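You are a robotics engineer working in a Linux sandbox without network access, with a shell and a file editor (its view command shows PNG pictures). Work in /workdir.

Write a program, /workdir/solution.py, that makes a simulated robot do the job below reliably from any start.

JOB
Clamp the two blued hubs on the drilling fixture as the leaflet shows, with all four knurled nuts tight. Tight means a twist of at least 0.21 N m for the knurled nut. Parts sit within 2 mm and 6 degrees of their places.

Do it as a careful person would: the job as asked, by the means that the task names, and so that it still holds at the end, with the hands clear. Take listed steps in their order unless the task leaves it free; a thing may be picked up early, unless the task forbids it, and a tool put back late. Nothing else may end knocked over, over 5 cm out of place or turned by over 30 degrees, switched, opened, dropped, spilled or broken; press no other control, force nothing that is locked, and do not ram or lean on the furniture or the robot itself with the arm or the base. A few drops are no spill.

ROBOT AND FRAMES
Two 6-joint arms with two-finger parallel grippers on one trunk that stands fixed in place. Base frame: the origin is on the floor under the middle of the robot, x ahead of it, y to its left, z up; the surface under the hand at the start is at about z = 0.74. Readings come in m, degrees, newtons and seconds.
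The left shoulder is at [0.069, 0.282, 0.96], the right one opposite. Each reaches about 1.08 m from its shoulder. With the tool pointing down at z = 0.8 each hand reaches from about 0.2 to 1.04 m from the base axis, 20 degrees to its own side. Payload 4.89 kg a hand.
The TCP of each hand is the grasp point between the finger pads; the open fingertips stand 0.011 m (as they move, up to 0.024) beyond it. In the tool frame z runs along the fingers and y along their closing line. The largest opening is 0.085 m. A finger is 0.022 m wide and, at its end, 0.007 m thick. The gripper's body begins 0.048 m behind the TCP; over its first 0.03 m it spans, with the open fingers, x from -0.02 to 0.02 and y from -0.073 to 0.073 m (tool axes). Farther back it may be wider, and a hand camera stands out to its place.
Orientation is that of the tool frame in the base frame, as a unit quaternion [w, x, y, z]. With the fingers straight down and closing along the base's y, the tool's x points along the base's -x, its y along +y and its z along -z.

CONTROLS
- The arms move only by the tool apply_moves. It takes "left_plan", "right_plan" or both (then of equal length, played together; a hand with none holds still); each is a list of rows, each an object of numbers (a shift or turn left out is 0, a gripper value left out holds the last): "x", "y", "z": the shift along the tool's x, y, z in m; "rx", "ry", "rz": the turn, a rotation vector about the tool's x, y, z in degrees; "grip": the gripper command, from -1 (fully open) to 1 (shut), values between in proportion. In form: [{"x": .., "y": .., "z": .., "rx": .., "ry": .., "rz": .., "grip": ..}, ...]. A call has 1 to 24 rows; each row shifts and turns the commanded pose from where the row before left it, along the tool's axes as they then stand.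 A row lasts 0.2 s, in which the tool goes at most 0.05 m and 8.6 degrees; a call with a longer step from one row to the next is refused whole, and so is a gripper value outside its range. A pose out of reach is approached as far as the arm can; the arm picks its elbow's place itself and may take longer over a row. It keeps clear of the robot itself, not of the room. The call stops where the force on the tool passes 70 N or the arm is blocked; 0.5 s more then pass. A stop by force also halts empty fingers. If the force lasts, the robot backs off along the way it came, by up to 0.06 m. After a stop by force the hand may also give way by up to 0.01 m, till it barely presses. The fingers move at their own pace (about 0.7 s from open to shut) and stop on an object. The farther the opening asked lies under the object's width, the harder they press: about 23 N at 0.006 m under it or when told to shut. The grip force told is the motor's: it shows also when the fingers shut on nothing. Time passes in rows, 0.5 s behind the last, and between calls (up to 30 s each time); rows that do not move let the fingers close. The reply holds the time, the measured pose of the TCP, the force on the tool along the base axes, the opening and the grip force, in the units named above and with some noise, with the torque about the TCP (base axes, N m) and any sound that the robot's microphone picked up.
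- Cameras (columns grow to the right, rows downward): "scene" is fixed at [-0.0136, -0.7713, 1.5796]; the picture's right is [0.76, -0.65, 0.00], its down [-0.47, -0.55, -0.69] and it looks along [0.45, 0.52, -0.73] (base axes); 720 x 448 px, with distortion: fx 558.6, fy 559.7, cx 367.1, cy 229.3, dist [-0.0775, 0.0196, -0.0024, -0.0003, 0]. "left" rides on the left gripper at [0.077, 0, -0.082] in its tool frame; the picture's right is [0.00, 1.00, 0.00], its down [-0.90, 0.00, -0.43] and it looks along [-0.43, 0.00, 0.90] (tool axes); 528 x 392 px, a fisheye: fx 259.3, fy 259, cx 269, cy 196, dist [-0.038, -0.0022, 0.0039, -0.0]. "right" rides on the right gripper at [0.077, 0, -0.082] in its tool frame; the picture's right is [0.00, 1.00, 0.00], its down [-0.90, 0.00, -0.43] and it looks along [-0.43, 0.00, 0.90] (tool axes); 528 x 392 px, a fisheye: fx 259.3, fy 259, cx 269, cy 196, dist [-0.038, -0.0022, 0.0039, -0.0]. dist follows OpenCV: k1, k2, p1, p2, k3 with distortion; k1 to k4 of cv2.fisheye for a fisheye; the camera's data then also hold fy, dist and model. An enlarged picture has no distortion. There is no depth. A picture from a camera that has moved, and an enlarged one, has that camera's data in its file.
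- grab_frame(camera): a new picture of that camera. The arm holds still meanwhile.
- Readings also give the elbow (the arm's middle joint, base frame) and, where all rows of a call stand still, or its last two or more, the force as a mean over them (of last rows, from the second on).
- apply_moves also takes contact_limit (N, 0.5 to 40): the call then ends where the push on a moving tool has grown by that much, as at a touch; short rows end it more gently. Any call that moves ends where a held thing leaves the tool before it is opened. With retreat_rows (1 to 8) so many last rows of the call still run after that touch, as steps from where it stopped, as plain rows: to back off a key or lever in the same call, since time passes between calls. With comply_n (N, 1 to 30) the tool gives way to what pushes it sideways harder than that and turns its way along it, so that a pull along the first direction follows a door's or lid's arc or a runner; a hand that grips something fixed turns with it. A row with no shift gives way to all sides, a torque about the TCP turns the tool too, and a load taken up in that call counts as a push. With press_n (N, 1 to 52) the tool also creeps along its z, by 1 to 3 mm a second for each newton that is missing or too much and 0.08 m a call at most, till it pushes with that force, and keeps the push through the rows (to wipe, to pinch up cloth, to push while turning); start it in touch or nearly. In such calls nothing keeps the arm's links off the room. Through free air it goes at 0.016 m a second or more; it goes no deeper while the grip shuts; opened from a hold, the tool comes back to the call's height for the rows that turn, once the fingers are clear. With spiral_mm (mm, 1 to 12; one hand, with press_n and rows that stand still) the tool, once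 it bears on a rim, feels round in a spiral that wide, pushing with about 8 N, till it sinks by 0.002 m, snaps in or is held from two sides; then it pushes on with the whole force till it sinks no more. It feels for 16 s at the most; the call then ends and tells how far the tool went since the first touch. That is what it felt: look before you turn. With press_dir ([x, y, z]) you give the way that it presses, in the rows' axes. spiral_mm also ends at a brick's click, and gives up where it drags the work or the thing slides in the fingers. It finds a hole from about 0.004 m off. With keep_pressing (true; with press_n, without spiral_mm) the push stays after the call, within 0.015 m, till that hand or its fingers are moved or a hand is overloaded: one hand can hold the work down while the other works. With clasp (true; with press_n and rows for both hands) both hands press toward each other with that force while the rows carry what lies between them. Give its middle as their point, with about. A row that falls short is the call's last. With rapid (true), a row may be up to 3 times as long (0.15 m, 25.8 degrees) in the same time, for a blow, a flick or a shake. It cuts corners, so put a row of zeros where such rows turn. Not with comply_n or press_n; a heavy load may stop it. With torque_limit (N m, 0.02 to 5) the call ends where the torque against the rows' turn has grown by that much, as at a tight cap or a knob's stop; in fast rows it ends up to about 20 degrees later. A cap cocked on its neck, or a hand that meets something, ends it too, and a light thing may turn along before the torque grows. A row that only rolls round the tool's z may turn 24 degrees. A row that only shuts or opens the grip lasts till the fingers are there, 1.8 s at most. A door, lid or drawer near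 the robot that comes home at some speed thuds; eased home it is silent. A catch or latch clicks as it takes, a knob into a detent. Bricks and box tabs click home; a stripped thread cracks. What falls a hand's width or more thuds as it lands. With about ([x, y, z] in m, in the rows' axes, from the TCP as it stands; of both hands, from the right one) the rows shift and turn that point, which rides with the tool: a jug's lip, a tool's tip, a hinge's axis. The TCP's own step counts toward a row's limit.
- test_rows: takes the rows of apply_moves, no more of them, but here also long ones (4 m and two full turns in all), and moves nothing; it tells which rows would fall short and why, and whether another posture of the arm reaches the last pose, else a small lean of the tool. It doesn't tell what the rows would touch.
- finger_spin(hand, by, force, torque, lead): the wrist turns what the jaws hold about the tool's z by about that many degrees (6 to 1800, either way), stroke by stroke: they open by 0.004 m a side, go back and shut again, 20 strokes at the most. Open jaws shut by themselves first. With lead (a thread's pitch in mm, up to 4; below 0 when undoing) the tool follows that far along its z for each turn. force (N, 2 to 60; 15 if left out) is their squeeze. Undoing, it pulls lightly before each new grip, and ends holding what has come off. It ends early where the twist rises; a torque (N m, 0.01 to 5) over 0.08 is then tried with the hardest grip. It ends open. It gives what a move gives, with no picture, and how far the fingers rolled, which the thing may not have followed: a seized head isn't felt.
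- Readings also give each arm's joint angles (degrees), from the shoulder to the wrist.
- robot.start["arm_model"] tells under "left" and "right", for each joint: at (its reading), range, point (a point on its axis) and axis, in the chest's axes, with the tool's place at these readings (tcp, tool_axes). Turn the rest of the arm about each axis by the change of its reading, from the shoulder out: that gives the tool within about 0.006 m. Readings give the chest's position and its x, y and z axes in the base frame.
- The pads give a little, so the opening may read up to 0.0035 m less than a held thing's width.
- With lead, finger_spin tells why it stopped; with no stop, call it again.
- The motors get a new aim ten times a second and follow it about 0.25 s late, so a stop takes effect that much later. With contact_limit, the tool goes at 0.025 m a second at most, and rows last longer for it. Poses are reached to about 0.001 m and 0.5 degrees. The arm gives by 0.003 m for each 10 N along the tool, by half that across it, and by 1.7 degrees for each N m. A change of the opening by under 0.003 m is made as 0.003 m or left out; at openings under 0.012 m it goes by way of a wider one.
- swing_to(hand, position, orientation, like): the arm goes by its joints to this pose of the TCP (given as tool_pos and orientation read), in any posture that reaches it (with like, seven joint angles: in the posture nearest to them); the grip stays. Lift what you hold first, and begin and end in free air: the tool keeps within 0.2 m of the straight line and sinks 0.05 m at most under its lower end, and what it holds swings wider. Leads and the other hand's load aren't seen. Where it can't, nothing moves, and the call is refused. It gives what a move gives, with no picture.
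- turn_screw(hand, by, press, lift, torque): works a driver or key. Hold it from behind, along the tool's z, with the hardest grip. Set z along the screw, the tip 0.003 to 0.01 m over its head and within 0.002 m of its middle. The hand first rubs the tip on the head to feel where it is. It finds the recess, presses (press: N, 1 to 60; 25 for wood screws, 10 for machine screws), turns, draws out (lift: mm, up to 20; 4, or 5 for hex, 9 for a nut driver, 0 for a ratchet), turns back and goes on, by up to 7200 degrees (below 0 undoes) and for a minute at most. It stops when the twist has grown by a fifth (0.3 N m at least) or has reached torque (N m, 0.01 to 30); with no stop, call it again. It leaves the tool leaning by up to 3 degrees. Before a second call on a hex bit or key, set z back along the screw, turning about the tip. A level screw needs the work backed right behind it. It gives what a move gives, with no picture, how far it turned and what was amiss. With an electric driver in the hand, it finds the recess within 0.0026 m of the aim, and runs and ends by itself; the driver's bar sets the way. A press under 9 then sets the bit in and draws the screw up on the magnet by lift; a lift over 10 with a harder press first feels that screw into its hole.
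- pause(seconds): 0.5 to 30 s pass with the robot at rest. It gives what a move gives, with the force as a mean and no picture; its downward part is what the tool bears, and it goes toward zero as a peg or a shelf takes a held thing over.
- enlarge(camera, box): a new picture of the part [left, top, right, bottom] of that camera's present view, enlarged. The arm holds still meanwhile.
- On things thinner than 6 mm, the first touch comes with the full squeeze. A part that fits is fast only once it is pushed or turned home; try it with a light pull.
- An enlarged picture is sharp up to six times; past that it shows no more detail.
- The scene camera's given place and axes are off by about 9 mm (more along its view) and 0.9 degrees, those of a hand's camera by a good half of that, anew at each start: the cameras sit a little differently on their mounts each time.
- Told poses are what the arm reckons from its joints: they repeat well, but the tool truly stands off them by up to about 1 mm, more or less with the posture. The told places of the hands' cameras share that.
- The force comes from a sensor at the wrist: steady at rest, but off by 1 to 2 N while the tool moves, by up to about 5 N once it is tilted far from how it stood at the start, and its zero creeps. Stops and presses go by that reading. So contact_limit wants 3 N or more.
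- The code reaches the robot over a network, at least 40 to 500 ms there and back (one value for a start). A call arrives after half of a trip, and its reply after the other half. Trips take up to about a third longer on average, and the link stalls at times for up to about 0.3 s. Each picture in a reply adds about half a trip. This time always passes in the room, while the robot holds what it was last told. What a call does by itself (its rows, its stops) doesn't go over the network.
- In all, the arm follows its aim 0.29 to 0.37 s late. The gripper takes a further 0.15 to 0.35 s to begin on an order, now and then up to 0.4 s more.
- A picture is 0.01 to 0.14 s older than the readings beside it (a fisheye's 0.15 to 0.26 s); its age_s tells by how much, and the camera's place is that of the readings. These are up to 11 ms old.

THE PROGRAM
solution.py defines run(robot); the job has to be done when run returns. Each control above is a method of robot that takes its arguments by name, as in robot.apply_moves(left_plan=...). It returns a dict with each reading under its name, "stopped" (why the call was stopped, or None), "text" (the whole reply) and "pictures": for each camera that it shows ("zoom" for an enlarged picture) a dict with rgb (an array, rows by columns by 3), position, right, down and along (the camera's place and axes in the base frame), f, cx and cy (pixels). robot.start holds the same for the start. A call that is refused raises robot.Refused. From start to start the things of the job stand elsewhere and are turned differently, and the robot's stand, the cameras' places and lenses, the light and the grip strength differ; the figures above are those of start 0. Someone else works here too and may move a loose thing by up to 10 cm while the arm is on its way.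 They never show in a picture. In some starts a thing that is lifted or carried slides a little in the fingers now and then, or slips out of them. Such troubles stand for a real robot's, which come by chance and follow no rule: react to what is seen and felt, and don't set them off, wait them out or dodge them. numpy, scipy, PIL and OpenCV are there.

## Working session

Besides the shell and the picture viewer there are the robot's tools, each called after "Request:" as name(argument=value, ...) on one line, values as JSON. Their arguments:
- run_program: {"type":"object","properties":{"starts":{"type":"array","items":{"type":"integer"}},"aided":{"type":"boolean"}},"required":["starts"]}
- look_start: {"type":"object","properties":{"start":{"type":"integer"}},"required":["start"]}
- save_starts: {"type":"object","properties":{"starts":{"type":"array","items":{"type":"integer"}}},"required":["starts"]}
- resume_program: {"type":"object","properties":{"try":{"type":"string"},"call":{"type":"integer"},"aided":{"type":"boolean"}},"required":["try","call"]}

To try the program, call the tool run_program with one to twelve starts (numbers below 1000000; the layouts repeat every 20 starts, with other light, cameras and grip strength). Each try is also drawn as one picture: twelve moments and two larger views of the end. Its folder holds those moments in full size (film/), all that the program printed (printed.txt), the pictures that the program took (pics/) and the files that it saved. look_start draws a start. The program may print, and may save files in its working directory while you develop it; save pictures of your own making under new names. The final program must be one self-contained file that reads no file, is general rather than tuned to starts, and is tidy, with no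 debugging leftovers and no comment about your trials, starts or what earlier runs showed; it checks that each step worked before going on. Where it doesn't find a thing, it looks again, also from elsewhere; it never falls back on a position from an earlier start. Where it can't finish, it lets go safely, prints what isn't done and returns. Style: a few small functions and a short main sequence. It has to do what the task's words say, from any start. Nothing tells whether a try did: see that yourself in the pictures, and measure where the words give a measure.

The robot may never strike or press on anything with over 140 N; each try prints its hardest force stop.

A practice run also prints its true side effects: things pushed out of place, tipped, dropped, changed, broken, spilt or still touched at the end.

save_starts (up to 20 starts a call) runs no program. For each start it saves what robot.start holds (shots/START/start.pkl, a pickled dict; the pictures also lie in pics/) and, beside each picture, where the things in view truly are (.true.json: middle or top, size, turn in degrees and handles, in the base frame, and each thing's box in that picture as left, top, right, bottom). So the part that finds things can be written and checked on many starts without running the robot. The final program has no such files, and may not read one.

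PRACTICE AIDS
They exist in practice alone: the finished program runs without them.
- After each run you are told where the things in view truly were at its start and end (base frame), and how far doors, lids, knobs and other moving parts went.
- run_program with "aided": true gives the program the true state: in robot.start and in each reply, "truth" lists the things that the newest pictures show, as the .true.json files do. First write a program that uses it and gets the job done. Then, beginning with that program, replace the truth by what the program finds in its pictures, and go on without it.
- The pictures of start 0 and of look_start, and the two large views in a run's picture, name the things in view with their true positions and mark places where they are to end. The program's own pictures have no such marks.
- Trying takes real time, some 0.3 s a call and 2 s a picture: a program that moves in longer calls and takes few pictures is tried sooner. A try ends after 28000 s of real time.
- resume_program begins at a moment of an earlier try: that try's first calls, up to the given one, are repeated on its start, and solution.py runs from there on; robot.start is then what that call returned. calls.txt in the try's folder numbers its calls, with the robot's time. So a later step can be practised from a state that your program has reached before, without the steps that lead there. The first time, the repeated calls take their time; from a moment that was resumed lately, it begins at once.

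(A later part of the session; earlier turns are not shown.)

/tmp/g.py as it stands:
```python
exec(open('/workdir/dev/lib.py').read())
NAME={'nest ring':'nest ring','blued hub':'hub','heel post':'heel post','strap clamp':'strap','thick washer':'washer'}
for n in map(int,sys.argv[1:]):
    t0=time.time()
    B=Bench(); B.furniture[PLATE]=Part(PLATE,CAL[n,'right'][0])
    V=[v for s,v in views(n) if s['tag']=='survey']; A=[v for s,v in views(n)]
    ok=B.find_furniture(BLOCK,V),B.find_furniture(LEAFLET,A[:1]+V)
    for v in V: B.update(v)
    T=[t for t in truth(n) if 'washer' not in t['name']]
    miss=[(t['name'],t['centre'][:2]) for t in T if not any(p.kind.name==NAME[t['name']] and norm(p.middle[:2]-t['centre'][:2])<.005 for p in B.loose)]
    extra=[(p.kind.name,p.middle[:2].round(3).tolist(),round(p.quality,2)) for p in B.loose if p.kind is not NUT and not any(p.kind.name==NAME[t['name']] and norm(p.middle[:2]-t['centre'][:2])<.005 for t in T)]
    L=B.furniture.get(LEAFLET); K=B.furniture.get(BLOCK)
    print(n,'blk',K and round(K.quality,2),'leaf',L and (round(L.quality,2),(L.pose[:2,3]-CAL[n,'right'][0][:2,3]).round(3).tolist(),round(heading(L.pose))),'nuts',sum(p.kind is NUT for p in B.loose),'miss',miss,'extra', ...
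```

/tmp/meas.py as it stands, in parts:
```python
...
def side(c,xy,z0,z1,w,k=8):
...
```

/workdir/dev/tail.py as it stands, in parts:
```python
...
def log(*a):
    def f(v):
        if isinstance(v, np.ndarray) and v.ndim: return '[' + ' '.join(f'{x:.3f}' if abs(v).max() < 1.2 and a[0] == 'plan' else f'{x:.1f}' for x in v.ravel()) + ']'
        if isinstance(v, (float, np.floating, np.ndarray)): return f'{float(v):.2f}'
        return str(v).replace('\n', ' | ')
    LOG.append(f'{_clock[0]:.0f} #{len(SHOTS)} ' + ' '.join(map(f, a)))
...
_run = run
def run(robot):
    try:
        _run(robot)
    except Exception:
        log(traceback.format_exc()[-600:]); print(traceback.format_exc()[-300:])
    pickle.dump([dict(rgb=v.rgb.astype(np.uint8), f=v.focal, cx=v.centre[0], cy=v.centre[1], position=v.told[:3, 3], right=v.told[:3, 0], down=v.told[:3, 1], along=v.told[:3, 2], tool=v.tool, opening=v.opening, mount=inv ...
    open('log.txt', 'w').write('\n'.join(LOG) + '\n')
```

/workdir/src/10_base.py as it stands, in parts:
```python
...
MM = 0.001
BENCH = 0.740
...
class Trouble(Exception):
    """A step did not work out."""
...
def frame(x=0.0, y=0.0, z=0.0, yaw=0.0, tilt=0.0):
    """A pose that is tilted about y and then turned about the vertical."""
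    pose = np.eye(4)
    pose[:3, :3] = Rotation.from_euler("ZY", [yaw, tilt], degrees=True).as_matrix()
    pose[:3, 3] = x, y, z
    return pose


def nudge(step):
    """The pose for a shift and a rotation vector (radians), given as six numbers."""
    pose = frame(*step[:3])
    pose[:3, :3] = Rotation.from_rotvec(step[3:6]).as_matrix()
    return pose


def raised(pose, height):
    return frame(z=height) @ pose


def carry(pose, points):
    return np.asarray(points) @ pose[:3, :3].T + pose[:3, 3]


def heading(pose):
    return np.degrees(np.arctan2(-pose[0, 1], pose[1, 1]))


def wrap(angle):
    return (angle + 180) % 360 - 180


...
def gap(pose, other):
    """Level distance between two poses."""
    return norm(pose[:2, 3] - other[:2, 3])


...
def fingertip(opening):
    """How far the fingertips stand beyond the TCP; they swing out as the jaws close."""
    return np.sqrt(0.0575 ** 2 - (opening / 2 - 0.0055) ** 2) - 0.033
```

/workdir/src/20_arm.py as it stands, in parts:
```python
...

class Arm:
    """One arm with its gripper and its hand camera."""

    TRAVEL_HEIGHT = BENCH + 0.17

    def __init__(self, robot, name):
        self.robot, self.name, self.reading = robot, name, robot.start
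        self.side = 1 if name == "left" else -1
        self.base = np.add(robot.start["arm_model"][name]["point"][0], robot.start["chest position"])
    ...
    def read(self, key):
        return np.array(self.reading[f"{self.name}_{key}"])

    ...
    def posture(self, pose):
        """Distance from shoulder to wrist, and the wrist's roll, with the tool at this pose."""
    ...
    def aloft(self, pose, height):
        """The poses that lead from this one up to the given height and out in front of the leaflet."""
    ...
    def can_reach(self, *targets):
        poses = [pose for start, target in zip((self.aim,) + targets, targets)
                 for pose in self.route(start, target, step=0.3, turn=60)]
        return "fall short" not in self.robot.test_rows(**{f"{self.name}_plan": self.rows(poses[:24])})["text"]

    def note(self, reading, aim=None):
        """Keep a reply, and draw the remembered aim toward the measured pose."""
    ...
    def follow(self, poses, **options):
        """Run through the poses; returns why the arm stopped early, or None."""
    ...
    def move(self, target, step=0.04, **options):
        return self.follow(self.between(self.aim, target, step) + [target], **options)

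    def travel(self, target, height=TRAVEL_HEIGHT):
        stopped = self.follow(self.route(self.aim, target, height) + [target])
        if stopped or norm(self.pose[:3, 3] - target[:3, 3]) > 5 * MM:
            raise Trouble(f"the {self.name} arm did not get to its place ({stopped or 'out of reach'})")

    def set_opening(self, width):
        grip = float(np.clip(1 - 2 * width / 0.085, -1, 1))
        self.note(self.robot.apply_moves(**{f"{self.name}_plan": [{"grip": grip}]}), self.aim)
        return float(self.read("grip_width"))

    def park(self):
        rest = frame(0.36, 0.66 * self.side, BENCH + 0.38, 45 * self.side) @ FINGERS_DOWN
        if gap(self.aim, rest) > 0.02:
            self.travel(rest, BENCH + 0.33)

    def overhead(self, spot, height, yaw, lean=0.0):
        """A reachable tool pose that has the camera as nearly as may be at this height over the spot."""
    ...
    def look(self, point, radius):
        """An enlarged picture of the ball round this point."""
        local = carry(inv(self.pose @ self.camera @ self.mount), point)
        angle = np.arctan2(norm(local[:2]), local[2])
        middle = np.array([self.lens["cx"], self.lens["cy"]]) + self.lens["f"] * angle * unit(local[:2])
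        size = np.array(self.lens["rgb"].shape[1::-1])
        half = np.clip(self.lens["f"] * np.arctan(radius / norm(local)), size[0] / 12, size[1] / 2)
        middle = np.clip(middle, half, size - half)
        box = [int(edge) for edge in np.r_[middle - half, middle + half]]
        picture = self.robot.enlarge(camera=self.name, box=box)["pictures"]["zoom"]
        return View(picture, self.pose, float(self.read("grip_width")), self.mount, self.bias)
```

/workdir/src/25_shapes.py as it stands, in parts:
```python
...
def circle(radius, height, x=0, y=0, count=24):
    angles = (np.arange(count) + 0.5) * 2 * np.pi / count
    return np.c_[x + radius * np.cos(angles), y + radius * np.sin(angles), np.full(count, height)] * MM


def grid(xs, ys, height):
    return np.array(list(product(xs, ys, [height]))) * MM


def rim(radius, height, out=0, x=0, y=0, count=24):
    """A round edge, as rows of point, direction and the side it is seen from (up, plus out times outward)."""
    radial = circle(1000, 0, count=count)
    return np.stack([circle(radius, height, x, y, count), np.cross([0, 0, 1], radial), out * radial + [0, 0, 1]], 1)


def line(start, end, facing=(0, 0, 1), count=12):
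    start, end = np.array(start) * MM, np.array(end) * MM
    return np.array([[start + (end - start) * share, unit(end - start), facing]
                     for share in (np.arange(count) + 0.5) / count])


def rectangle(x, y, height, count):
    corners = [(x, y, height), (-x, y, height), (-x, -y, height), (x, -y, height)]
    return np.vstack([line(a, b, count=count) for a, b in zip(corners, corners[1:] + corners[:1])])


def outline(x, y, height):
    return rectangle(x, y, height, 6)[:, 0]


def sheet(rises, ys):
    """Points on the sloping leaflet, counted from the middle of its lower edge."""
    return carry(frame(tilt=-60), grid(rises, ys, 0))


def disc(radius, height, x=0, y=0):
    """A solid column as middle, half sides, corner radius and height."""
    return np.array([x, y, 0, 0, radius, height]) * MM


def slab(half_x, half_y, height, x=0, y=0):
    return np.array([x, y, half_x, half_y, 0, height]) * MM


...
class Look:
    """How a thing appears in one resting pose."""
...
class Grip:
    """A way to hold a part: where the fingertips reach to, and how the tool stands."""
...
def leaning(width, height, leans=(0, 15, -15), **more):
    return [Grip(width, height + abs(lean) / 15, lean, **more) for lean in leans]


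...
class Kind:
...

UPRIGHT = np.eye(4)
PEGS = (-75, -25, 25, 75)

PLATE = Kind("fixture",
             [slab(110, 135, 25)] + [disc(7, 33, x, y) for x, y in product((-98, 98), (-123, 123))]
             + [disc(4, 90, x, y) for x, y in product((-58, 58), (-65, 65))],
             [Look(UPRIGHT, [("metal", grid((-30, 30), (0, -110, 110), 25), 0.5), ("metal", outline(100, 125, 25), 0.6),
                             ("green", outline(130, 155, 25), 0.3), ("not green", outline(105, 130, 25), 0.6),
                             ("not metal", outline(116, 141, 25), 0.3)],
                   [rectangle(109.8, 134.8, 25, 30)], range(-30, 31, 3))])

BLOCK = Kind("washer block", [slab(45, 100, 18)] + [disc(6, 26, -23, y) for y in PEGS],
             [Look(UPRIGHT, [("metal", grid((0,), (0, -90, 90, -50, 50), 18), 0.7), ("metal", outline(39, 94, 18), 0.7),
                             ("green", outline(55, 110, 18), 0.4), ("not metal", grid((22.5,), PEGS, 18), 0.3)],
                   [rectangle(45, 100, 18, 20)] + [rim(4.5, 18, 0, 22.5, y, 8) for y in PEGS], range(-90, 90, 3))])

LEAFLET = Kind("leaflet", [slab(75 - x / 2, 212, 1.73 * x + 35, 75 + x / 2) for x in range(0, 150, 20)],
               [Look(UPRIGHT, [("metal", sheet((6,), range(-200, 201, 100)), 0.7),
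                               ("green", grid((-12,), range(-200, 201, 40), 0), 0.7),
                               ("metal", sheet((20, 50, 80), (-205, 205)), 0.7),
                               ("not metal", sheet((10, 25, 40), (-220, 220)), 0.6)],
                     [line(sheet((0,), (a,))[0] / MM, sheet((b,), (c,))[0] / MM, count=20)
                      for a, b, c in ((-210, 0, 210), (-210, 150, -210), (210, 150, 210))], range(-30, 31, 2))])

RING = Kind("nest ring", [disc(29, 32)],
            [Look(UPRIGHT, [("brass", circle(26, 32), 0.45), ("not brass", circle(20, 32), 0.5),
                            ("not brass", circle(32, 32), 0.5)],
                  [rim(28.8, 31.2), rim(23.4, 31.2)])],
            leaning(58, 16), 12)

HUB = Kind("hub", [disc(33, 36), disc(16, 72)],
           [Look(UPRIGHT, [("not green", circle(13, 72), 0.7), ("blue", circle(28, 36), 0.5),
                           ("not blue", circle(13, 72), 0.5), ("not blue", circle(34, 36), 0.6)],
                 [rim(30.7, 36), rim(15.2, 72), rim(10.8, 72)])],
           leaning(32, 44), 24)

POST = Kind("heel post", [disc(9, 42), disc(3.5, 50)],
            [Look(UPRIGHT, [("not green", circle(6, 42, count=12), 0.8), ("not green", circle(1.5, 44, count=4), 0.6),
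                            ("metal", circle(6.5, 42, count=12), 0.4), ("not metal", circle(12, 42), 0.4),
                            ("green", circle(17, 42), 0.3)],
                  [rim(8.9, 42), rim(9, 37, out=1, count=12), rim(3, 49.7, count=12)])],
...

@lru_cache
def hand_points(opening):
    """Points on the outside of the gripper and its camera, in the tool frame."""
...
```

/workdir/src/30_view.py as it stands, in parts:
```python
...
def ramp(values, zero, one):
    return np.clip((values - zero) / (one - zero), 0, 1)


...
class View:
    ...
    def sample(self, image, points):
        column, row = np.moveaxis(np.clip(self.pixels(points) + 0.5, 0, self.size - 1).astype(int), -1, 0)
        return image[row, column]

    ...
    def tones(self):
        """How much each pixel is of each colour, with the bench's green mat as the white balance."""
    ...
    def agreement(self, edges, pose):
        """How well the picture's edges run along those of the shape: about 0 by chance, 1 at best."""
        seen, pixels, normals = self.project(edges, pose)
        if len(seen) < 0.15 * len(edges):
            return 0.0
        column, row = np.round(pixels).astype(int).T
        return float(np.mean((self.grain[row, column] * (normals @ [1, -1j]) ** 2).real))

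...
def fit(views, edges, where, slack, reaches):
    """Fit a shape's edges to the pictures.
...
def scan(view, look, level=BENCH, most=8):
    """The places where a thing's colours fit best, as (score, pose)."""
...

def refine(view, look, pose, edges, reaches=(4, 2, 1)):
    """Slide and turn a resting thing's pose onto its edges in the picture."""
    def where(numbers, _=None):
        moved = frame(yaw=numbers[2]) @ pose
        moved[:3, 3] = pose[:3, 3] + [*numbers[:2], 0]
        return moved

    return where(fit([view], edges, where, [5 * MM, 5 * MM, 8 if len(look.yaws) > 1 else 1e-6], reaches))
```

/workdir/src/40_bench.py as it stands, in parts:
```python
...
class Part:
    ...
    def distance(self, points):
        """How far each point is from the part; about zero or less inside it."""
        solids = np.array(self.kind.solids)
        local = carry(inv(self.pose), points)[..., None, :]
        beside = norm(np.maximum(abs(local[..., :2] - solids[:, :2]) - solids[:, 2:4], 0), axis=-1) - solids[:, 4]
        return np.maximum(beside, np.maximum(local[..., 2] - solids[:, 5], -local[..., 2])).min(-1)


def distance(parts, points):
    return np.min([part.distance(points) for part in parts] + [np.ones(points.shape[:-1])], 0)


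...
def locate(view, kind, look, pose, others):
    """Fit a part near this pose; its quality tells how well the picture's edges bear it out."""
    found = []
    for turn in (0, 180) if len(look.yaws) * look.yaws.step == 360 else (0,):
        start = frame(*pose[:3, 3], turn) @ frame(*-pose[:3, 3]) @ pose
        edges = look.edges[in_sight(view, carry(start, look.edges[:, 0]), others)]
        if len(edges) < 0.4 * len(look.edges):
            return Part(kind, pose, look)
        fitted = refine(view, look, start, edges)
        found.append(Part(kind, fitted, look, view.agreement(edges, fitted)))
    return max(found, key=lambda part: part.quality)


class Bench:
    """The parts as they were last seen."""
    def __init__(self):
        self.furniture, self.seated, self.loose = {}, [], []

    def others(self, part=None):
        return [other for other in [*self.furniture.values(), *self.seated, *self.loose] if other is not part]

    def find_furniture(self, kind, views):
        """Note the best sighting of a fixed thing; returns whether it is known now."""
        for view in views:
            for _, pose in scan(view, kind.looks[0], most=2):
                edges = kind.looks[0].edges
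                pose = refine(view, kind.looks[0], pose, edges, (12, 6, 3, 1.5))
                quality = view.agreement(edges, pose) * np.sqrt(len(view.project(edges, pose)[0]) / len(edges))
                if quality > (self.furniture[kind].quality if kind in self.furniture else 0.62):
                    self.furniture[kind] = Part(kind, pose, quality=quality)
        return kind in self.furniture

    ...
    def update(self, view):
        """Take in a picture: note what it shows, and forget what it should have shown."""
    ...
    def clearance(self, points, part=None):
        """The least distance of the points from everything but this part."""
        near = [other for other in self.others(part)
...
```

View /tmp/m.png

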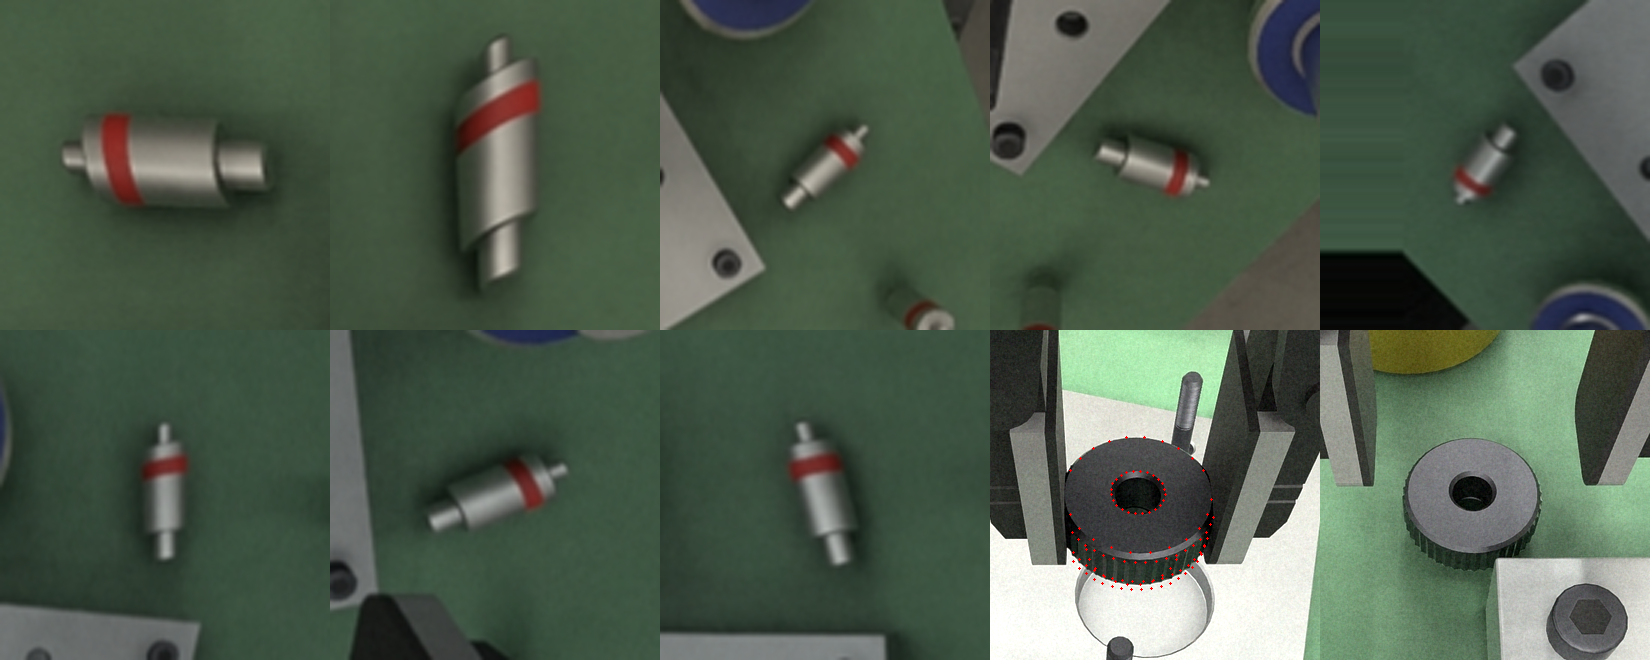

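```bash
cd /workdir; python3 - <<'EOF'
s=open('src/25_shapes.py').read()
i=s.index('UPRIGHT = np.eye(4)'); j=s.index('@lru_cache')
s=s[:i]+'''UPRIGHT = np.eye(4)
POCKETS = (-65, 65)
PEGS = (-75, -25, 25, 75)

PLATE = Kind(
    "fixture",
    [slab(110, 135, 25)] + [disc(7, 33, x, y) for x, y in product((-98, 98), (-123, 123))]
    + [disc(4, 90, x, y) for x, y in product((-58, 58), POCKETS)],
    [Look(UPRIGHT,
          [("metal", grid((-30, 30), (0, -110, 110), 25), 0.5), ("metal", outline(100, 125, 25), 0.6),
           ("green", outline(130, 155, 25), 0.3), ("not green", outline(105, 130, 25), 0.6),
           ("not metal", outline(116, 141, 25), 0.3)],
          [rectangle(109.9, 134.9, 25, 30)]
          + [rim(*edge, 0, y, 32) for edge in ((30.25, 25, 0), (29.25, 24, -1), (29.25, 13, -20)) for y in POCKETS]
          + [rim(*edge, x, y, 12) for edge in ((6.25, 25, 0), (5.25, 24, -1)) for x, y in product((-87, 87), POCKETS)],
          range(-30, 31, 3))])

BLOCK = Kind(
    "washer block", [slab(45, 100, 18)] + [disc(6, 26, -23, y) for y in PEGS],
    [Look(UPRIGHT,
          [("metal", grid((0,), (0, -90, 90, -50, 50), 18), 0.7), ("metal", outline(39, 94, 18), 0.7),
           ("green", outline(55, 110, 18), 0.4), ("not metal", grid((22.5,), PEGS, 18), 0.3)],
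          [rectangle(45, 100, 18, 20)] + [rim(4.5, 18, 0, 22.5, y, 8) for y in PEGS], range(-90, 90, 3))])

LEAFLET = Kind(
    "leaflet", [slab(75 - x / 2, 212, 1.73 * x + 35, 75 + x / 2) for x in range(0, 150, 20)],
    [Look(UPRIGHT,
          [("metal", sheet((6,), (0, -100, 100, -200, 200)), 0.7), ("green", grid((-12,), range(-200, 201, 40), 0), 0.6),
           ("metal", sheet((20, 50, 80), (-204, 204)), 0.6), ("not metal", sheet((10, 25, 40), (-220, 220)), 0.6)],
          [line((0, -210, 0), (0, 210, 0), count=30)] + [line((0, y, 0), (50, y, 86.6)) for y in (-210, 210)],
          range(-30, 31, 2))])

RING = Kind(
    "nest ring", [disc(29, 32)],
    [Look(UPRIGHT,
          [("brass", circle(26, 32), 0.45), ("not brass", circle(20, 32), 0.5), ("not brass", circle(32, 32), 0.5)],
          [rim(23.15, 30.75, -1), rim(24.4, 32), rim(27.75, 32), rim(28.95, 30.75, 1)])],
    leaning(58, 16), entry=12)

HUB = Kind(
    "hub", [disc(33, 37), disc(16, 72)],
    [Look(UPRIGHT,
          [("not green", circle(13, 72), 0.7), ("blue", circle(28, 37), 0.5), ("not blue", circle(13, 72), 0.5),
           ("not blue", circle(34, 37), 0.6)],
          [rim(9.95, 71, -1), rim(10.9, 72), rim(15, 72), rim(16, 71, 1), rim(18, 37.3, 20), rim(30.45, 37, 3, count=48)])],
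    leaning(32, 44), entry=26)

POST = Kind(
    "heel post", [disc(9, 42), disc(3.5, 50)],
    [Look(UPRIGHT,
          [("not green", circle(6, 42, count=12), 0.8), ("not green", circle(1.5, 44, count=4), 0.6),
           ("metal", circle(6.5, 42, count=12), 0.4), ("not metal", circle(12, 42), 0.4), ("green", circle(17, 42), 0.3)],
          [rim(2.3, 50, count=12), rim(8.35, 42.1, 1), rim(8.9, 41.4), rim(9, 36, 20), rim(9, 30.5, 20)]),
     Look(frame(z=9 * MM, tilt=90),
          [("red", grid((-8,), (0, -4, 4), 33.3), 0.5), ("metal", grid((-8.5,), (-2, 2), 26), 0.3),
           ("not green", np.array([[-9, 0, 14], [-9, 0, 20], [-9, 0, 40], [-5, 0, 3], [-5, 0, 8], [-3, 0, 47]]) * MM, 0.7),
           ("not metal", np.vstack([grid((0,), (-13, 13), z) for z in (5, 16, 26, 36, 46)]), 0.6)],
          [rim(9, z, 20) for z in (11.3, 30.5, 36, 41.7)] + [rim(4.8, 0.3, 20, count=12)]
          + [line((0, y * r, low), (0, y * r, high), (-1, 0, 0), count)
             for y in (-1, 1) for r, low, high, count in ((5, 1, 9, 3), (9, 12, 41, 10), (3.5, 44, 49, 2))],
          range(0, 360, 6))],
    leaning(18, 21) + leaning(18, 29, cost=1) + leaning(18, 21, (-30, -45), corner=-3)
    + [Grip(18, 27, -90, along=6, corner=0)], entry=11)

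STRAP = Kind(
    "strap", [slab(38, 12.5, 12, -1)],
    [Look(UPRIGHT,
          [("not green", grid((10, -34, 32), (0,), 9), 0.8), ("dark", outline(35, 10, 10) - [MM, 0, 0], 0.6),
           ("not dark", outline(43, 17, 7), 0.5)],
          [line((-38, y, 11.9), (17, y, 11.9)) for y in (-12.25, 12.25)]
          + [line((-38, y, 0), (36, y, 0), (0, y, -2)) for y in (-12.5, 12.5)]
          + [line((x, -12, 0), (x, 12, 0), (x, 0, -6), 8) for x in (-39, 37)]
          + [line((x, -12, z), (x, 12, z), count=8) for x, z in ((-38.8, 11.9), (17.1, 12), (36.9, 4))]
          + [rim(*edge, count=16) for edge in ((5.35, 12), (4.4, 11, -1), (4.85, 12, 0, -29), (3.8, 11, -1, -29))],
          range(0, 360, 6))],
    [grip for along, spin in product((-4, 8, -16, -27), (0, 180))
     for grip in leaning(25, 2.5, along=along, spin=spin, cost=abs(along + 4) / 6)]
    + [Grip(76, 1.5, along=-1, spin=spin, cost=8) for spin in (90, -90)], entry=34)

WASHER = Kind(
    "washer", [disc(11.5, 5)],
    [Look(UPRIGHT,
          [("not green", circle(8, 5, count=12), 0.8), ("metal", circle(8, 5), 0.5), ("green", circle(15, 3), 0.4),
           ("not metal", circle(1.5, 3, count=4), 0.5)],
          [rim(4.95, 5), rim(10.9, 5), rim(11.45, 4.4, 1)])],
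    leaning(23, 0.9), entry=22)

NUT = Kind(
    "knurled nut", [disc(15, 17)],
    [Look(UPRIGHT,
          [("not green", circle(9, 17, count=12), 0.8), ("dark", circle(12.5, 17), 0.55), ("not dark", circle(20, 12), 0.6)],
          [rim(4.3, 16.1, -1, count=16), rim(5.15, 17, count=16), rim(13.85, 17), rim(14.9, 15.8), rim(14.9, 7.5, 20)])],
    leaning(30, 5), entry=10)

LOOSE = (HUB, RING, STRAP, NUT, POST, WASHER)


'''+s[j:]
open('src/25_shapes.py','w').write(s)

s=open('src/30_view.py').read()
s=s.replace("def refine(view, look, pose, edges, reaches=(4, 2, 1)):","def refine(view, look, pose, edges, reaches=(4, 2, 1, 0.5)):")
open('src/30_view.py','w').write(s)

s=open('src/20_arm.py').read()
s=s.replace('''    def set_opening(self, width):
        grip = float(np.clip(1 - 2 * width / 0.085, -1, 1))
        self.note(self.robot.apply_moves(**{f"{self.name}_plan": [{"grip": grip}]}), self.aim)
        return float(self.read("grip_width"))
''','''    def rise(self):
        return self.move(self.aloft(self.aim, self.TRAVEL_HEIGHT)[1])

    @property
    def opening(self):
        return float(self.read("grip_width"))

    def set_opening(self, width):
        self.note(self.robot.apply_moves(**{f"{self.name}_plan": [jaws(width)]}), self.aim)
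''')
s=s.replace('float(self.read("grip_width")), self.mount','self.opening, self.mount')
s=s.replace('''class Arm:''','''def jaws(width):
    """The row that sets the jaws to this opening."""
    return {"grip": float(np.clip(1 - 2 * width / 0.085, -1, 1))}


class Arm:''')
open('src/20_arm.py','w').write(s)

s=open('src/40_bench.py').read()
s=s.replace("    for turn in (0, 180) if len(look.yaws) * look.yaws.step == 360 else (0,):","    for turn in (0, 180) if kind is STRAP else (0,):")
s=s.replace('''        self.furniture, self.seated, self.loose = {}, [], []
''','''        self.furniture, self.seated, self.loose = {}, [], []
        self.overviews = []
''')
s+='''
    def free_spots(self):
        """Empty places on the green mat, those near the fixture first."""
        plate = self.furniture[PLATE].pose
        spots = carry(plate, grid(range(-200, 161, 20), range(-440, 441, 20), 0))
        spots = spots[distance(self.others(), spots + [0, 0, 2 * MM]) > 0.06]
        mat = [np.nan_to_num(view.sample(view.tones["green"], spots[:, None] + circle(35, 0))).mean(1)
               for view in self.overviews]
        return sorted(spots[np.max(mat, 0) > 0.9], key=lambda spot: norm(spot - plate[:3, 3]))
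'''
open('src/40_bench.py','w').write(s)
EOF
cat > src/50_plan.py <<'EOF'
# ---------------------------------------------------------------- choosing a grasp

PLAY = 10 * MM      # how much wider than a part the jaws stand round it


@dataclass(eq=False)
class Plan:
    """One arm takes one part in one grip and puts it down."""
    cost: float
    arm: Arm
    part: Part
    grip: Grip
    start: np.ndarray    # the part's pose where it lies, turned as the grip needs it
    goal: np.ndarray     # the same where it is put
    place: Part          # what stands there afterwards


def stances(part):
    """The poses that look the same as the part's: an upright round part may be turned any way."""
    if len(part.look.yaws) > 1:
        return [part.pose]
    return [frame(*part.pose[:3, 3], yaw) @ frame(*-part.pose[:3, 3]) @ part.pose for yaw in range(0, 360, 15)]


def strain(arm, tool):
    """How awkward a tool pose is for the arm; infinite where it is out of reach."""
    stretch, roll = arm.posture(tool)
    lifted = arm.posture(raised(tool, max(0.0, arm.TRAVEL_HEIGHT - tool[2, 3])))[0]
    if max(stretch, lifted) > 0.805 or stretch < 0.15 or abs(roll) > 170:
        return np.inf
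    return 12 * ramp(lifted, 0.76, 0.805) + 12 * ramp(stretch, 0.33, 0.15) + (roll / 120) ** 2


def crowding(bench, part, grip, tool):
    """How tight the room round the hand is; infinite where it would touch something."""
    points = carry(tool, np.vstack([hand_points(grip.width), hand_points(min(grip.width + PLAY, 0.085))]))
    room = bench.clearance(points, part)
    return np.inf if room < 1.5 * MM or points[:, 2].min() < BENCH + 0.8 * MM else 10 * ramp(room, 9 * MM, 0) ** 2


def holds(arms, bench, part, grip, margin=0.0):
    """For each arm that can hold the part so: the cost, and the part's stance."""
    best = {}
    for stance in stances(part):
        tool = stance @ grip.tool
        strains = {arm: strain(arm, tool) for arm in arms if tool[2, 2] < -0.45}
        hopeful = [arm for arm in strains if strains[arm] < best.get(arm, [np.inf])[0]]
        crowd = crowding(bench, part, grip, raised(tool, margin)) if hopeful else np.inf
        best.update({arm: (strains[arm] + crowd, stance) for arm in hopeful
                     if strains[arm] + crowd < best.get(arm, [np.inf])[0]})
    return best


def choose(arms, bench, parts, places):
    """The cheapest plan that takes one of the parts to one of the places, or None."""
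    plans, tested = [], set()
    grips = sorted(parts[0].kind.grips, key=lambda grip: grip.cost)
    for grip, next_cost in zip(grips, [grip.cost for grip in grips[1:]] + [np.inf]):
        picks = [(part, arm, *hold) for part in parts for arm, hold in holds(arms, bench, part, grip).items()]
        for place in places if picks else ():
            goals = holds(arms, bench, place, grip, 2 * MM)
            for part, arm, cost, start in picks:
                if arm in goals:
                    cost += grip.cost + goals[arm][0] + 8 * part.failures + 2 * gap(arm.aim, part.pose)
                    plans.append(Plan(cost + 5 * abs(part.pose[1, 3] - arm.base[1]), arm, part, grip, start,
                                      goals[arm][1], place))
        for plan in sorted(plans, key=lambda plan: plan.cost)[:60]:
            if plan.cost < next_cost + 3 and plan not in tested:
                tested.add(plan)
                if plan.arm.can_reach(plan.start @ plan.grip.tool, plan.goal @ plan.grip.tool):
                    return plan
    return None


def choose_detour(arms, bench, parts, places):
    """A plan that lays a part on a free spot from where it can be taken to one of the places, or None."""
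    spots = []
    for spot in bench.free_spots():
        if len(spots) < 8 and all(norm(spot - other) > 0.09 for other in spots):
            spots.append(spot)
    kind = parts[0].kind
    for look, spot in product(kind.looks, spots):
        for yaw in look.yaws[::10]:
            stop = Part(kind, frame(*spot, yaw) @ look.rest, look)
            plan = choose(arms, bench, parts, [stop])
            if plan and choose(arms, bench, [stop], places):
                return plan
    return None
EOF
cat > src/60_job.py <<'EOF'
# ---------------------------------------------------------------- the job

class Job:
    def __init__(self, robot):
        self.robot = robot
        self.arms = [Arm(robot, "right"), Arm(robot, "left")]
        self.bench = Bench()

    @property
    def plate(self):
        return self.bench.furniture[PLATE].pose

    def use(self, arm):
        for other in self.arms:
            if other is not arm:
                other.park()
        return arm

    def view_from(self, arm, spot, height, yaw, lean, target, radius):
        self.use(arm).travel(arm.overhead(spot, height, yaw, lean))
        return arm.look(target, radius)

    # ------------------------------------------------------------ getting to know the bench

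    def find_plate(self, arm):
        for x, y in ((0.52, -0.05), (0.7, -0.05), (0.55, -0.3), (0.55, 0.2), (0.4, 0)):
            view = self.view_from(arm, (x, y), 0.48, 0, 10, [x + 0.08, y, BENCH], 0.4)
            for score, pose in scan(view, PLATE.looks[0], most=1):
                if score > 0.4:
                    self.bench.furniture[PLATE] = Part(PLATE, pose)
                    return
        raise Trouble("the fixture was not found")

    def calibrate(self, arm):
        """Find the hand camera's true mounting from views of the plate; returns the plate's pose."""
        look = PLATE.looks[0]

        def views_of(point, height, back, radius, yaws):
            ahead = np.degrees(np.arctan2(*(point - arm.base)[1::-1]))
            return [self.view_from(arm, point - back * frame(yaw=ahead + yaw)[:3, 0], height, ahead + yaw, 0, point, radius)
                    for yaw in yaws]

        def fit_to(views, start, reaches):
            def plate(numbers):
                return start @ frame(*numbers[:2], yaw=numbers[2])

            numbers = fit(views, look.edges, lambda n, view: view.pose @ inv(view.pose @ nudge(n[3:])) @ plate(n),
                          [0.02, 0.02, 5, 0.01, 0.01, 0.01, 0.02, 0.02, 0.02], reaches)
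            arm.mount = arm.mount @ nudge(numbers[3:])
            for view in views:
                view.pose = view.told @ arm.mount
            return plate(numbers)

        far = views_of(carry(self.plate, [0, 0, 25 * MM]), 0.32, 0.05, 0.19, (-100, 0, 100))
        rough = [pose[:3, 3] for view in far for _, pose in scan(view, look, most=1) if gap(pose, self.plate) < 0.06]
        plate = fit_to(far, frame(*np.mean(rough or [self.plate[:3, 3]], 0), heading(self.plate)), (40, 30, 15, 8, 4, 2))
        near = views_of(carry(plate, [0, 65 * MM * arm.side, 25 * MM]), 0.21, 0.077, 0.09, (120, 0, -120))
        plate = fit_to(far + near, plate, (4, 2, 1, 0.5))
        log("calibrated", plate[:2, 3] / MM, arm.mount[:3, 3] / MM, np.array([100 * view.agreement(look.edges, plate) for view in far + near]))
        if min(view.agreement(look.edges, plate) for view in far + near) < 0.45:
            raise Trouble(f"the {arm.name} camera could not be calibrated")
        return plate

    def find_leaflet(self, arm):
        for offset in ((0.05, 0, 0), (0.12, -0.12, 0), (0.12, 0.12, 0)):
            spot = carry(self.plate, offset)
            if self.bench.find_furniture(LEAFLET, [self.view_from(arm, spot, 0.48, 0, 25, spot + (0.2, 0, 0), 0.36)]):
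                for each in self.arms:
                    each.fence = self.bench.furniture[LEAFLET].pose
                return
        log("no leaflet")

    def survey(self, arm, offsets, height=0.38):
        """Look down on these places, given from the plate's middle and for the arm's side."""
        spots = [carry(self.plate, [x, y * arm.side, 0]) for x, y in offsets]
        views = [self.view_from(arm, spot - (0.02, 0, 0), height, 0, 8, spot, 0.55 * height) for spot in spots]
        self.bench.overviews += views
        self.bench.find_furniture(BLOCK, views)
        for view in views:
            self.bench.update(view)

    def explore(self):
        first, second = self.arms
        offsets = ((-0.1, 0.18), (-0.1, 0.45), (0.16, 0.45), (0.16, 0.2))
        self.find_plate(first)
        self.find_leaflet(first)
        self.bench.furniture[PLATE].pose = self.calibrate(first)
        self.survey(first, offsets)
        second.bias = self.plate @ inv(self.calibrate(second))
        second.aim = second.pose
        self.survey(second, offsets)
        block = self.bench.furniture[BLOCK].pose
        self.bench.loose += [Part(WASHER, block @ frame(-23 * MM, y * MM, 26 * MM)) for y in PEGS]
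        log("explored", *[sum(part.kind is kind for part in self.bench.loose) for kind in LOOSE])

    def look_around(self, point):
        arm = min(self.arms, key=lambda arm: abs(point[1] - arm.base[1]) - 0.2 * (arm.aim[2, 3] < BENCH + 0.33))
        self.use(arm).set_opening(0.085)
        self.bench.update(self.view_from(arm, point - (0.02, 0, 0), 0.38, 0, 8, point, 0.19))

    def search(self, kind):
        """Go over the whole bench, more closely than at first, until a part of this kind turns up."""
        for arm in self.arms:
            self.use(arm).set_opening(0.085)
            for offset in product((-0.16, 0.02, 0.2), (0.06, 0.28, 0.5)):
                self.survey(arm, [offset], 0.38)
                if self.bench.at_hand(kind):
                    return
        raise Trouble(f"no {kind.name} was found")

    # ------------------------------------------------------------ moving one part

    def approach(self, plan):
        """Go down over the part in two steps, checking each time that it still lies there."""
        arm, part, grip = self.use(plan.arm), plan.part, plan.grip
        planned, top = part.pose, max(carry(part.pose, part.look.edges[:, 0])[:, 2])
        tip = carry(plan.start @ grip.tool, [0, 0, fingertip(grip.width)])[2]
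        for height in (max(BENCH + 0.105, top + 0.03), top + 0.012):
            hover = raised(plan.start @ grip.tool, height - tip)
            if height > top + 0.02:
                arm.travel(hover)
                arm.set_opening(grip.width + PLAY)
                self.bench.update(arm.look(part.middle, 0.1))
            else:
                arm.move(hover, 0.02)
                seen = locate(arm.look(part.middle, 0.05), part.kind, part.look, part.pose, self.bench.others(part))
                log("look", (seen.pose - planned)[:2, 3] / MM, (seen.pose - part.pose)[:2, 3] / MM, wrap(heading(seen.pose) - heading(part.pose)), seen.quality)
                if seen.quality < 0.42 or gap(seen.pose, part.pose) > 3 * MM:
                    raise Trouble(f"the {part.kind.name} is not where it was")
                part.pose = seen.pose
            if part not in self.bench.loose or gap(part.pose, planned) > 6 * MM:
                raise Trouble(f"the {part.kind.name} has moved")
            plan.start, planned = part.pose @ inv(planned) @ plan.start, part.pose
            if crowding(self.bench, part, grip, raised(plan.start @ grip.tool, 0.3 * MM)) == np.inf:
                raise Trouble(f"there is no room round the {part.kind.name}")

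    def take(self, plan):
        """Close the jaws on the part; returns its pose in the tool frame."""
        arm, grip = plan.arm, plan.grip
        stopped = arm.move(plan.start @ grip.tool, 0.005, contact_limit=8)
        if stopped and arm.pose[2, 3] > (plan.start @ grip.tool)[2, 3] + 2.5 * MM:
            raise Trouble(f"the fingers met something at the {plan.part.kind.name}")
        arm.set_opening(grip.width - 9 * MM)
        log("take", stopped, (inv(plan.start @ grip.tool) @ arm.pose)[:3, 3] / MM, arm.opening / MM, arm.read("force"))
        self.check_grip(plan)
        self.bench.loose.remove(plan.part)
        held = inv(arm.pose) @ plan.start
        held[1, 3] = 0
        return held

    def check_grip(self, plan):
        if not -4.5 * MM < plan.arm.opening - plan.grip.width < 3 * MM:
            raise Trouble(f"the {plan.part.kind.name} is not in the fingers")

    def inspect(self, plan, held):
        """Measure where the part sits in the fingers now."""
        arm, edges = plan.arm, plan.part.kind.looks[0].edges
        self.check_grip(plan)
        pivot = frame(*carry(held, edges[:, 0].mean(0)))
        view = arm.look(carry(arm.pose, pivot[:3, 3]), 0.03 + plan.part.kind.solids[0][2:5].max() / 2)
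        view.note = held

        def shifted(n):
            return pivot @ frame(n[0], n[1], n[2], n[4], n[3]) @ inv(pivot) @ held

        def attempt(slack, reaches):
            n = fit([view], edges, lambda n, _: arm.pose @ shifted(n), slack, reaches)
            log("  fit", n / [MM, MM, MM, 1, 1], view.agreement(edges, arm.pose @ shifted(n)))
            return view.agreement(edges, arm.pose @ shifted(n)), shifted(n)

        twist = 1 if plan.part.kind is STRAP else 1e-6
        quality, pose = attempt([2 * MM, MM, 1e-7, 1e-6, twist], (2, 1, 0.5, 0.3))
        for reaches in ((2, 1, 0.5, 0.3), (8, 5, 3, 2, 1, 0.5, 0.3)):
            other = attempt([3 * MM, MM, 3 * MM, 5, twist], reaches)
            if other[0] > quality + 0.1:
                quality, pose = other
        return pose

    def lower(self, plan, held, entry):
        """Feel the part down into its place; returns whether it got there."""
        arm, goal = plan.arm, plan.goal @ inv(held)
        arm.move(raised(goal, entry + 4 * MM), 0.015)
        off = (arm.pose - goal)[:2, 3] / MM
        stopped = arm.move(raised(goal, -3 * MM), 2 * MM, contact_limit=8)
        log("lower", off, bool(stopped), (arm.pose - goal)[:3, 3] / MM, arm.read("force"))
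        self.check_grip(plan)
        if entry and (arm.pose - goal)[2, 3] > 2 * MM:
            arm.follow([arm.aim] * 2, press_n=12, spiral_mm=4, press_dir=[float(c) for c in -arm.aim[2, :3]])
            log("spiral", {k: v for k, v in arm.reading.items() if not k.startswith(("left", "right", "chest", "text"))}, (arm.pose - goal)[:3, 3] / MM)
            self.check_grip(plan)
        return (arm.pose - goal)[2, 3] < 4 * MM or not entry

    def transfer(self, plan, entry):
        arm = plan.arm
        self.approach(plan)
        held = self.take(plan)
        arm.travel(arm.aloft(plan.goal @ inv(held), arm.TRAVEL_HEIGHT)[1])
        for _ in range(3):
            held = self.inspect(plan, held)
            if self.lower(plan, held, entry):
                break
            arm.rise()
        else:
            raise Trouble(f"the {plan.part.kind.name} would not go into its place")
        arm.set_opening(plan.grip.width + PLAY)
        arm.rise()
        if not self.confirm(arm, plan.place):
            raise Trouble(f"the {plan.part.kind.name} does not sit in its place")

    def confirm(self, arm, place):
        """Whether a look shows the part at this place."""
        view = arm.look(place.middle, 0.055)
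        seen = locate(view, place.kind, place.look, place.pose, self.bench.others(place))
        log("confirm", (seen.pose - place.pose)[:2, 3] / MM, seen.quality)
        return seen.quality > 0.4 and gap(seen.pose, place.pose) < 3 * MM

    def recover(self, plan):
        """After a mishap: let go, back off and look where the part has got to."""
        arm = plan.arm
        plan.part.failures += 1
        arm.note(self.robot.pause(seconds=1.5))
        log("  at", arm.pose[:3, 3] / MM, arm.opening / MM, {k: v for k, v in arm.reading.items() if not k.startswith(("left", "right", "chest", "text"))})
        arm.set_opening(plan.grip.width + PLAY)
        arm.rise()
        self.look_around(np.r_[arm.pose[:2, 3], BENCH])

    # ------------------------------------------------------------ the nuts

    def tighten(self, nut):
        """Run a nut that sits on its stud down by long strokes of the wrist, and pull it tight."""
        grip = NUT.grips[0]
        tool = raised(nut.pose, -THREAD) @ grip.tool
        arm = self.use(min(self.arms, key=lambda arm: arm.posture(tool)[0] - 0.15 * (gap(arm.aim, tool) < 0.05)))
        tool = tool @ frame(yaw=-160 - arm.posture(tool)[1])
        arm.travel(arm.aloft(tool, arm.TRAVEL_HEIGHT)[1])
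        arm.set_opening(grip.width + PLAY)
        arm.move(tool, 0.015)
        turned = 0
        while turned < 4000:
            count = 14 if turned < 1600 else 22
            step = 23 if turned < 1600 else 9
            rows = [jaws(grip.width - 9 * MM), {"z": 1.5 * MM}] + [{"rz": step}] * count
            stopped = arm.note(self.robot.apply_moves(**{f"{arm.name}_plan": rows}, torque_limit=0.2))
            log("stroke", turned, stopped, arm.read("joint angles")[6], arm.read("force"), arm.read("moment") * 100, arm.opening / MM)
            if stopped:
                break
            turned += count * step
            rows = [jaws(grip.width + PLAY)] + [{"rz": -step * count / 14}] * 14
            arm.note(self.robot.apply_moves(**{f"{arm.name}_plan": rows}))
            arm.move(tool)
        reading = self.robot.finger_spin(hand=arm.name, by=200, force=25, torque=TIGHT, lead=1.25)
        arm.note(reading)
        log("spin", {k: v for k, v in arm.reading.items() if not k.startswith(("left", "right", "chest", "text"))})
        arm.rise()
        nut.pose = raised(nut.pose, -THREAD)
        self.confirm(arm, nut)

    # ------------------------------------------------------------ one step of the leaflet

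    def install(self, kind, places):
        for _ in range(len(places) + 14):
            if not self.bench.at_hand(kind):
                self.search(kind)
            parts = self.bench.at_hand(kind)
            plan = choose(self.arms, self.bench, parts, places) or choose_detour(self.arms, self.bench, parts, places)
            if not plan:
                raise Trouble(f"there is no way to take a {kind.name}")
            final = plan.place in places
            log("plan", kind.name, plan.arm.name, plan.part.pose[:2, 3], plan.cost, plan.grip.lean, plan.grip.along, plan.goal[:2, 3], final)
            try:
                self.transfer(plan, kind.entry * MM if final else 0.0)
            except Trouble as trouble:
                log("TROUBLE", trouble)
                self.recover(plan)
                continue
            (self.bench.seated if final else self.bench.loose).append(plan.place)
            if final:
                places.remove(plan.place)
                if kind is NUT:
                    self.tighten(plan.place)
            if not places:
                return
        raise Trouble(f"{len(places)} of the {kind.name}s could not be put in place")

    def places(self, kind, x, height):
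        """A step's places on the plate: this far to either side of each pocket, and facing it."""
        return [Part(kind, self.plate @ frame(along * MM, y * MM, height * MM, 180 * (along > 0)))
                for y in POCKETS for along in sorted({-x, x})]


THREAD = 7.3 * MM
TIGHT = 0.33
STEPS = ((RING, 0, 13), (HUB, 0, 19), (POST, 87, 14), (STRAP, 58, 56), (WASHER, 58, 68), (NUT, 58, 80.5))


def run(robot):
    job = Job(robot)
    job.explore()
    for kind, x, height in STEPS:
        job.install(kind, job.places(kind, x, height))
    for arm in job.arms:
        arm.park()
EOF
python3 - <<'EOF'
s=open('/workdir/src/40_bench.py').read()
s=s.replace('''    def find_furniture(''','''    def at_hand(self, kind):
        return [part for part in self.loose if part.kind is kind and part.failures < 4]

    def find_furniture(''')
open('/workdir/src/40_bench.py','w').write(s)
s=open('/workdir/dev/tail.py').read()
s=s.replace("    try:\n        _run(robot)","    t0 = time.time()\n    try:\n        _run(robot)").replace("    pickle.dump","    log('real', time.time() - t0, 'cpu', time.process_time())\n    pickle.dump")
s=s.replace("print(traceback.format_exc()[-300:])","print(traceback.format_exc()[-120:])")
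open('/workdir/dev/tail.py','w').write(s)
EOF
export OMP_NUM_THREADS=1 OPENBLAS_NUM_THREADS=1; sed -i 's/,.leaf.,L and .*,.nuts./,"nuts"/' /tmp/g.py; python3 /tmp/g.py 0 1 2 3 4 5 6 7 8 9 > /tmp/g1 & python3 /tmp/g.py 10 11 12 13 14 15 16 17 18 19 > /tmp/g2; wait; cat /tmp/g1 /tmp/g2
```

```text
0 blk 0.96 nuts 5 miss [] extra [] 11
1 blk 0.97 nuts 4 miss [] extra [] 12
2 blk 0.95 nuts 4 miss [] extra [] 12
3 blk 0.97 nuts 6 miss [] extra [] 11
4 blk 0.97 nuts 4 miss [('heel post', [0.337, 0.012])] extra [] 11
5 blk 0.97 nuts 4 miss [] extra [] 12
6 blk 0.97 nuts 4 miss [] extra [] 11
7 blk 0.97 nuts 6 miss [] extra [] 11
8 blk 0.96 nuts 5 miss [] extra [] 11
9 blk 0.97 nuts 5 miss [] extra [] 10
10 blk 0.97 nuts 5 miss [] extra [] 11
11 blk 0.96 nuts 5 miss [] extra [] 11
12 blk 0.97 nuts 7 miss [] extra [] 11
13 blk 0.97 nuts 4 miss [] extra [] 12
14 blk 0.96 nuts 4 miss [] extra [] 12
15 blk 0.97 nuts 5 miss [] extra [] 11
16 blk 0.96 nuts 5 miss [] extra [] 11
17 blk 0.97 nuts 4 miss [] extra [] 11
18 blk 0.97 nuts 5 miss [('strap clamp', [0.288, -0.157])] extra [] 11
19 blk 0.97 nuts 6 miss [] extra [] 11
```

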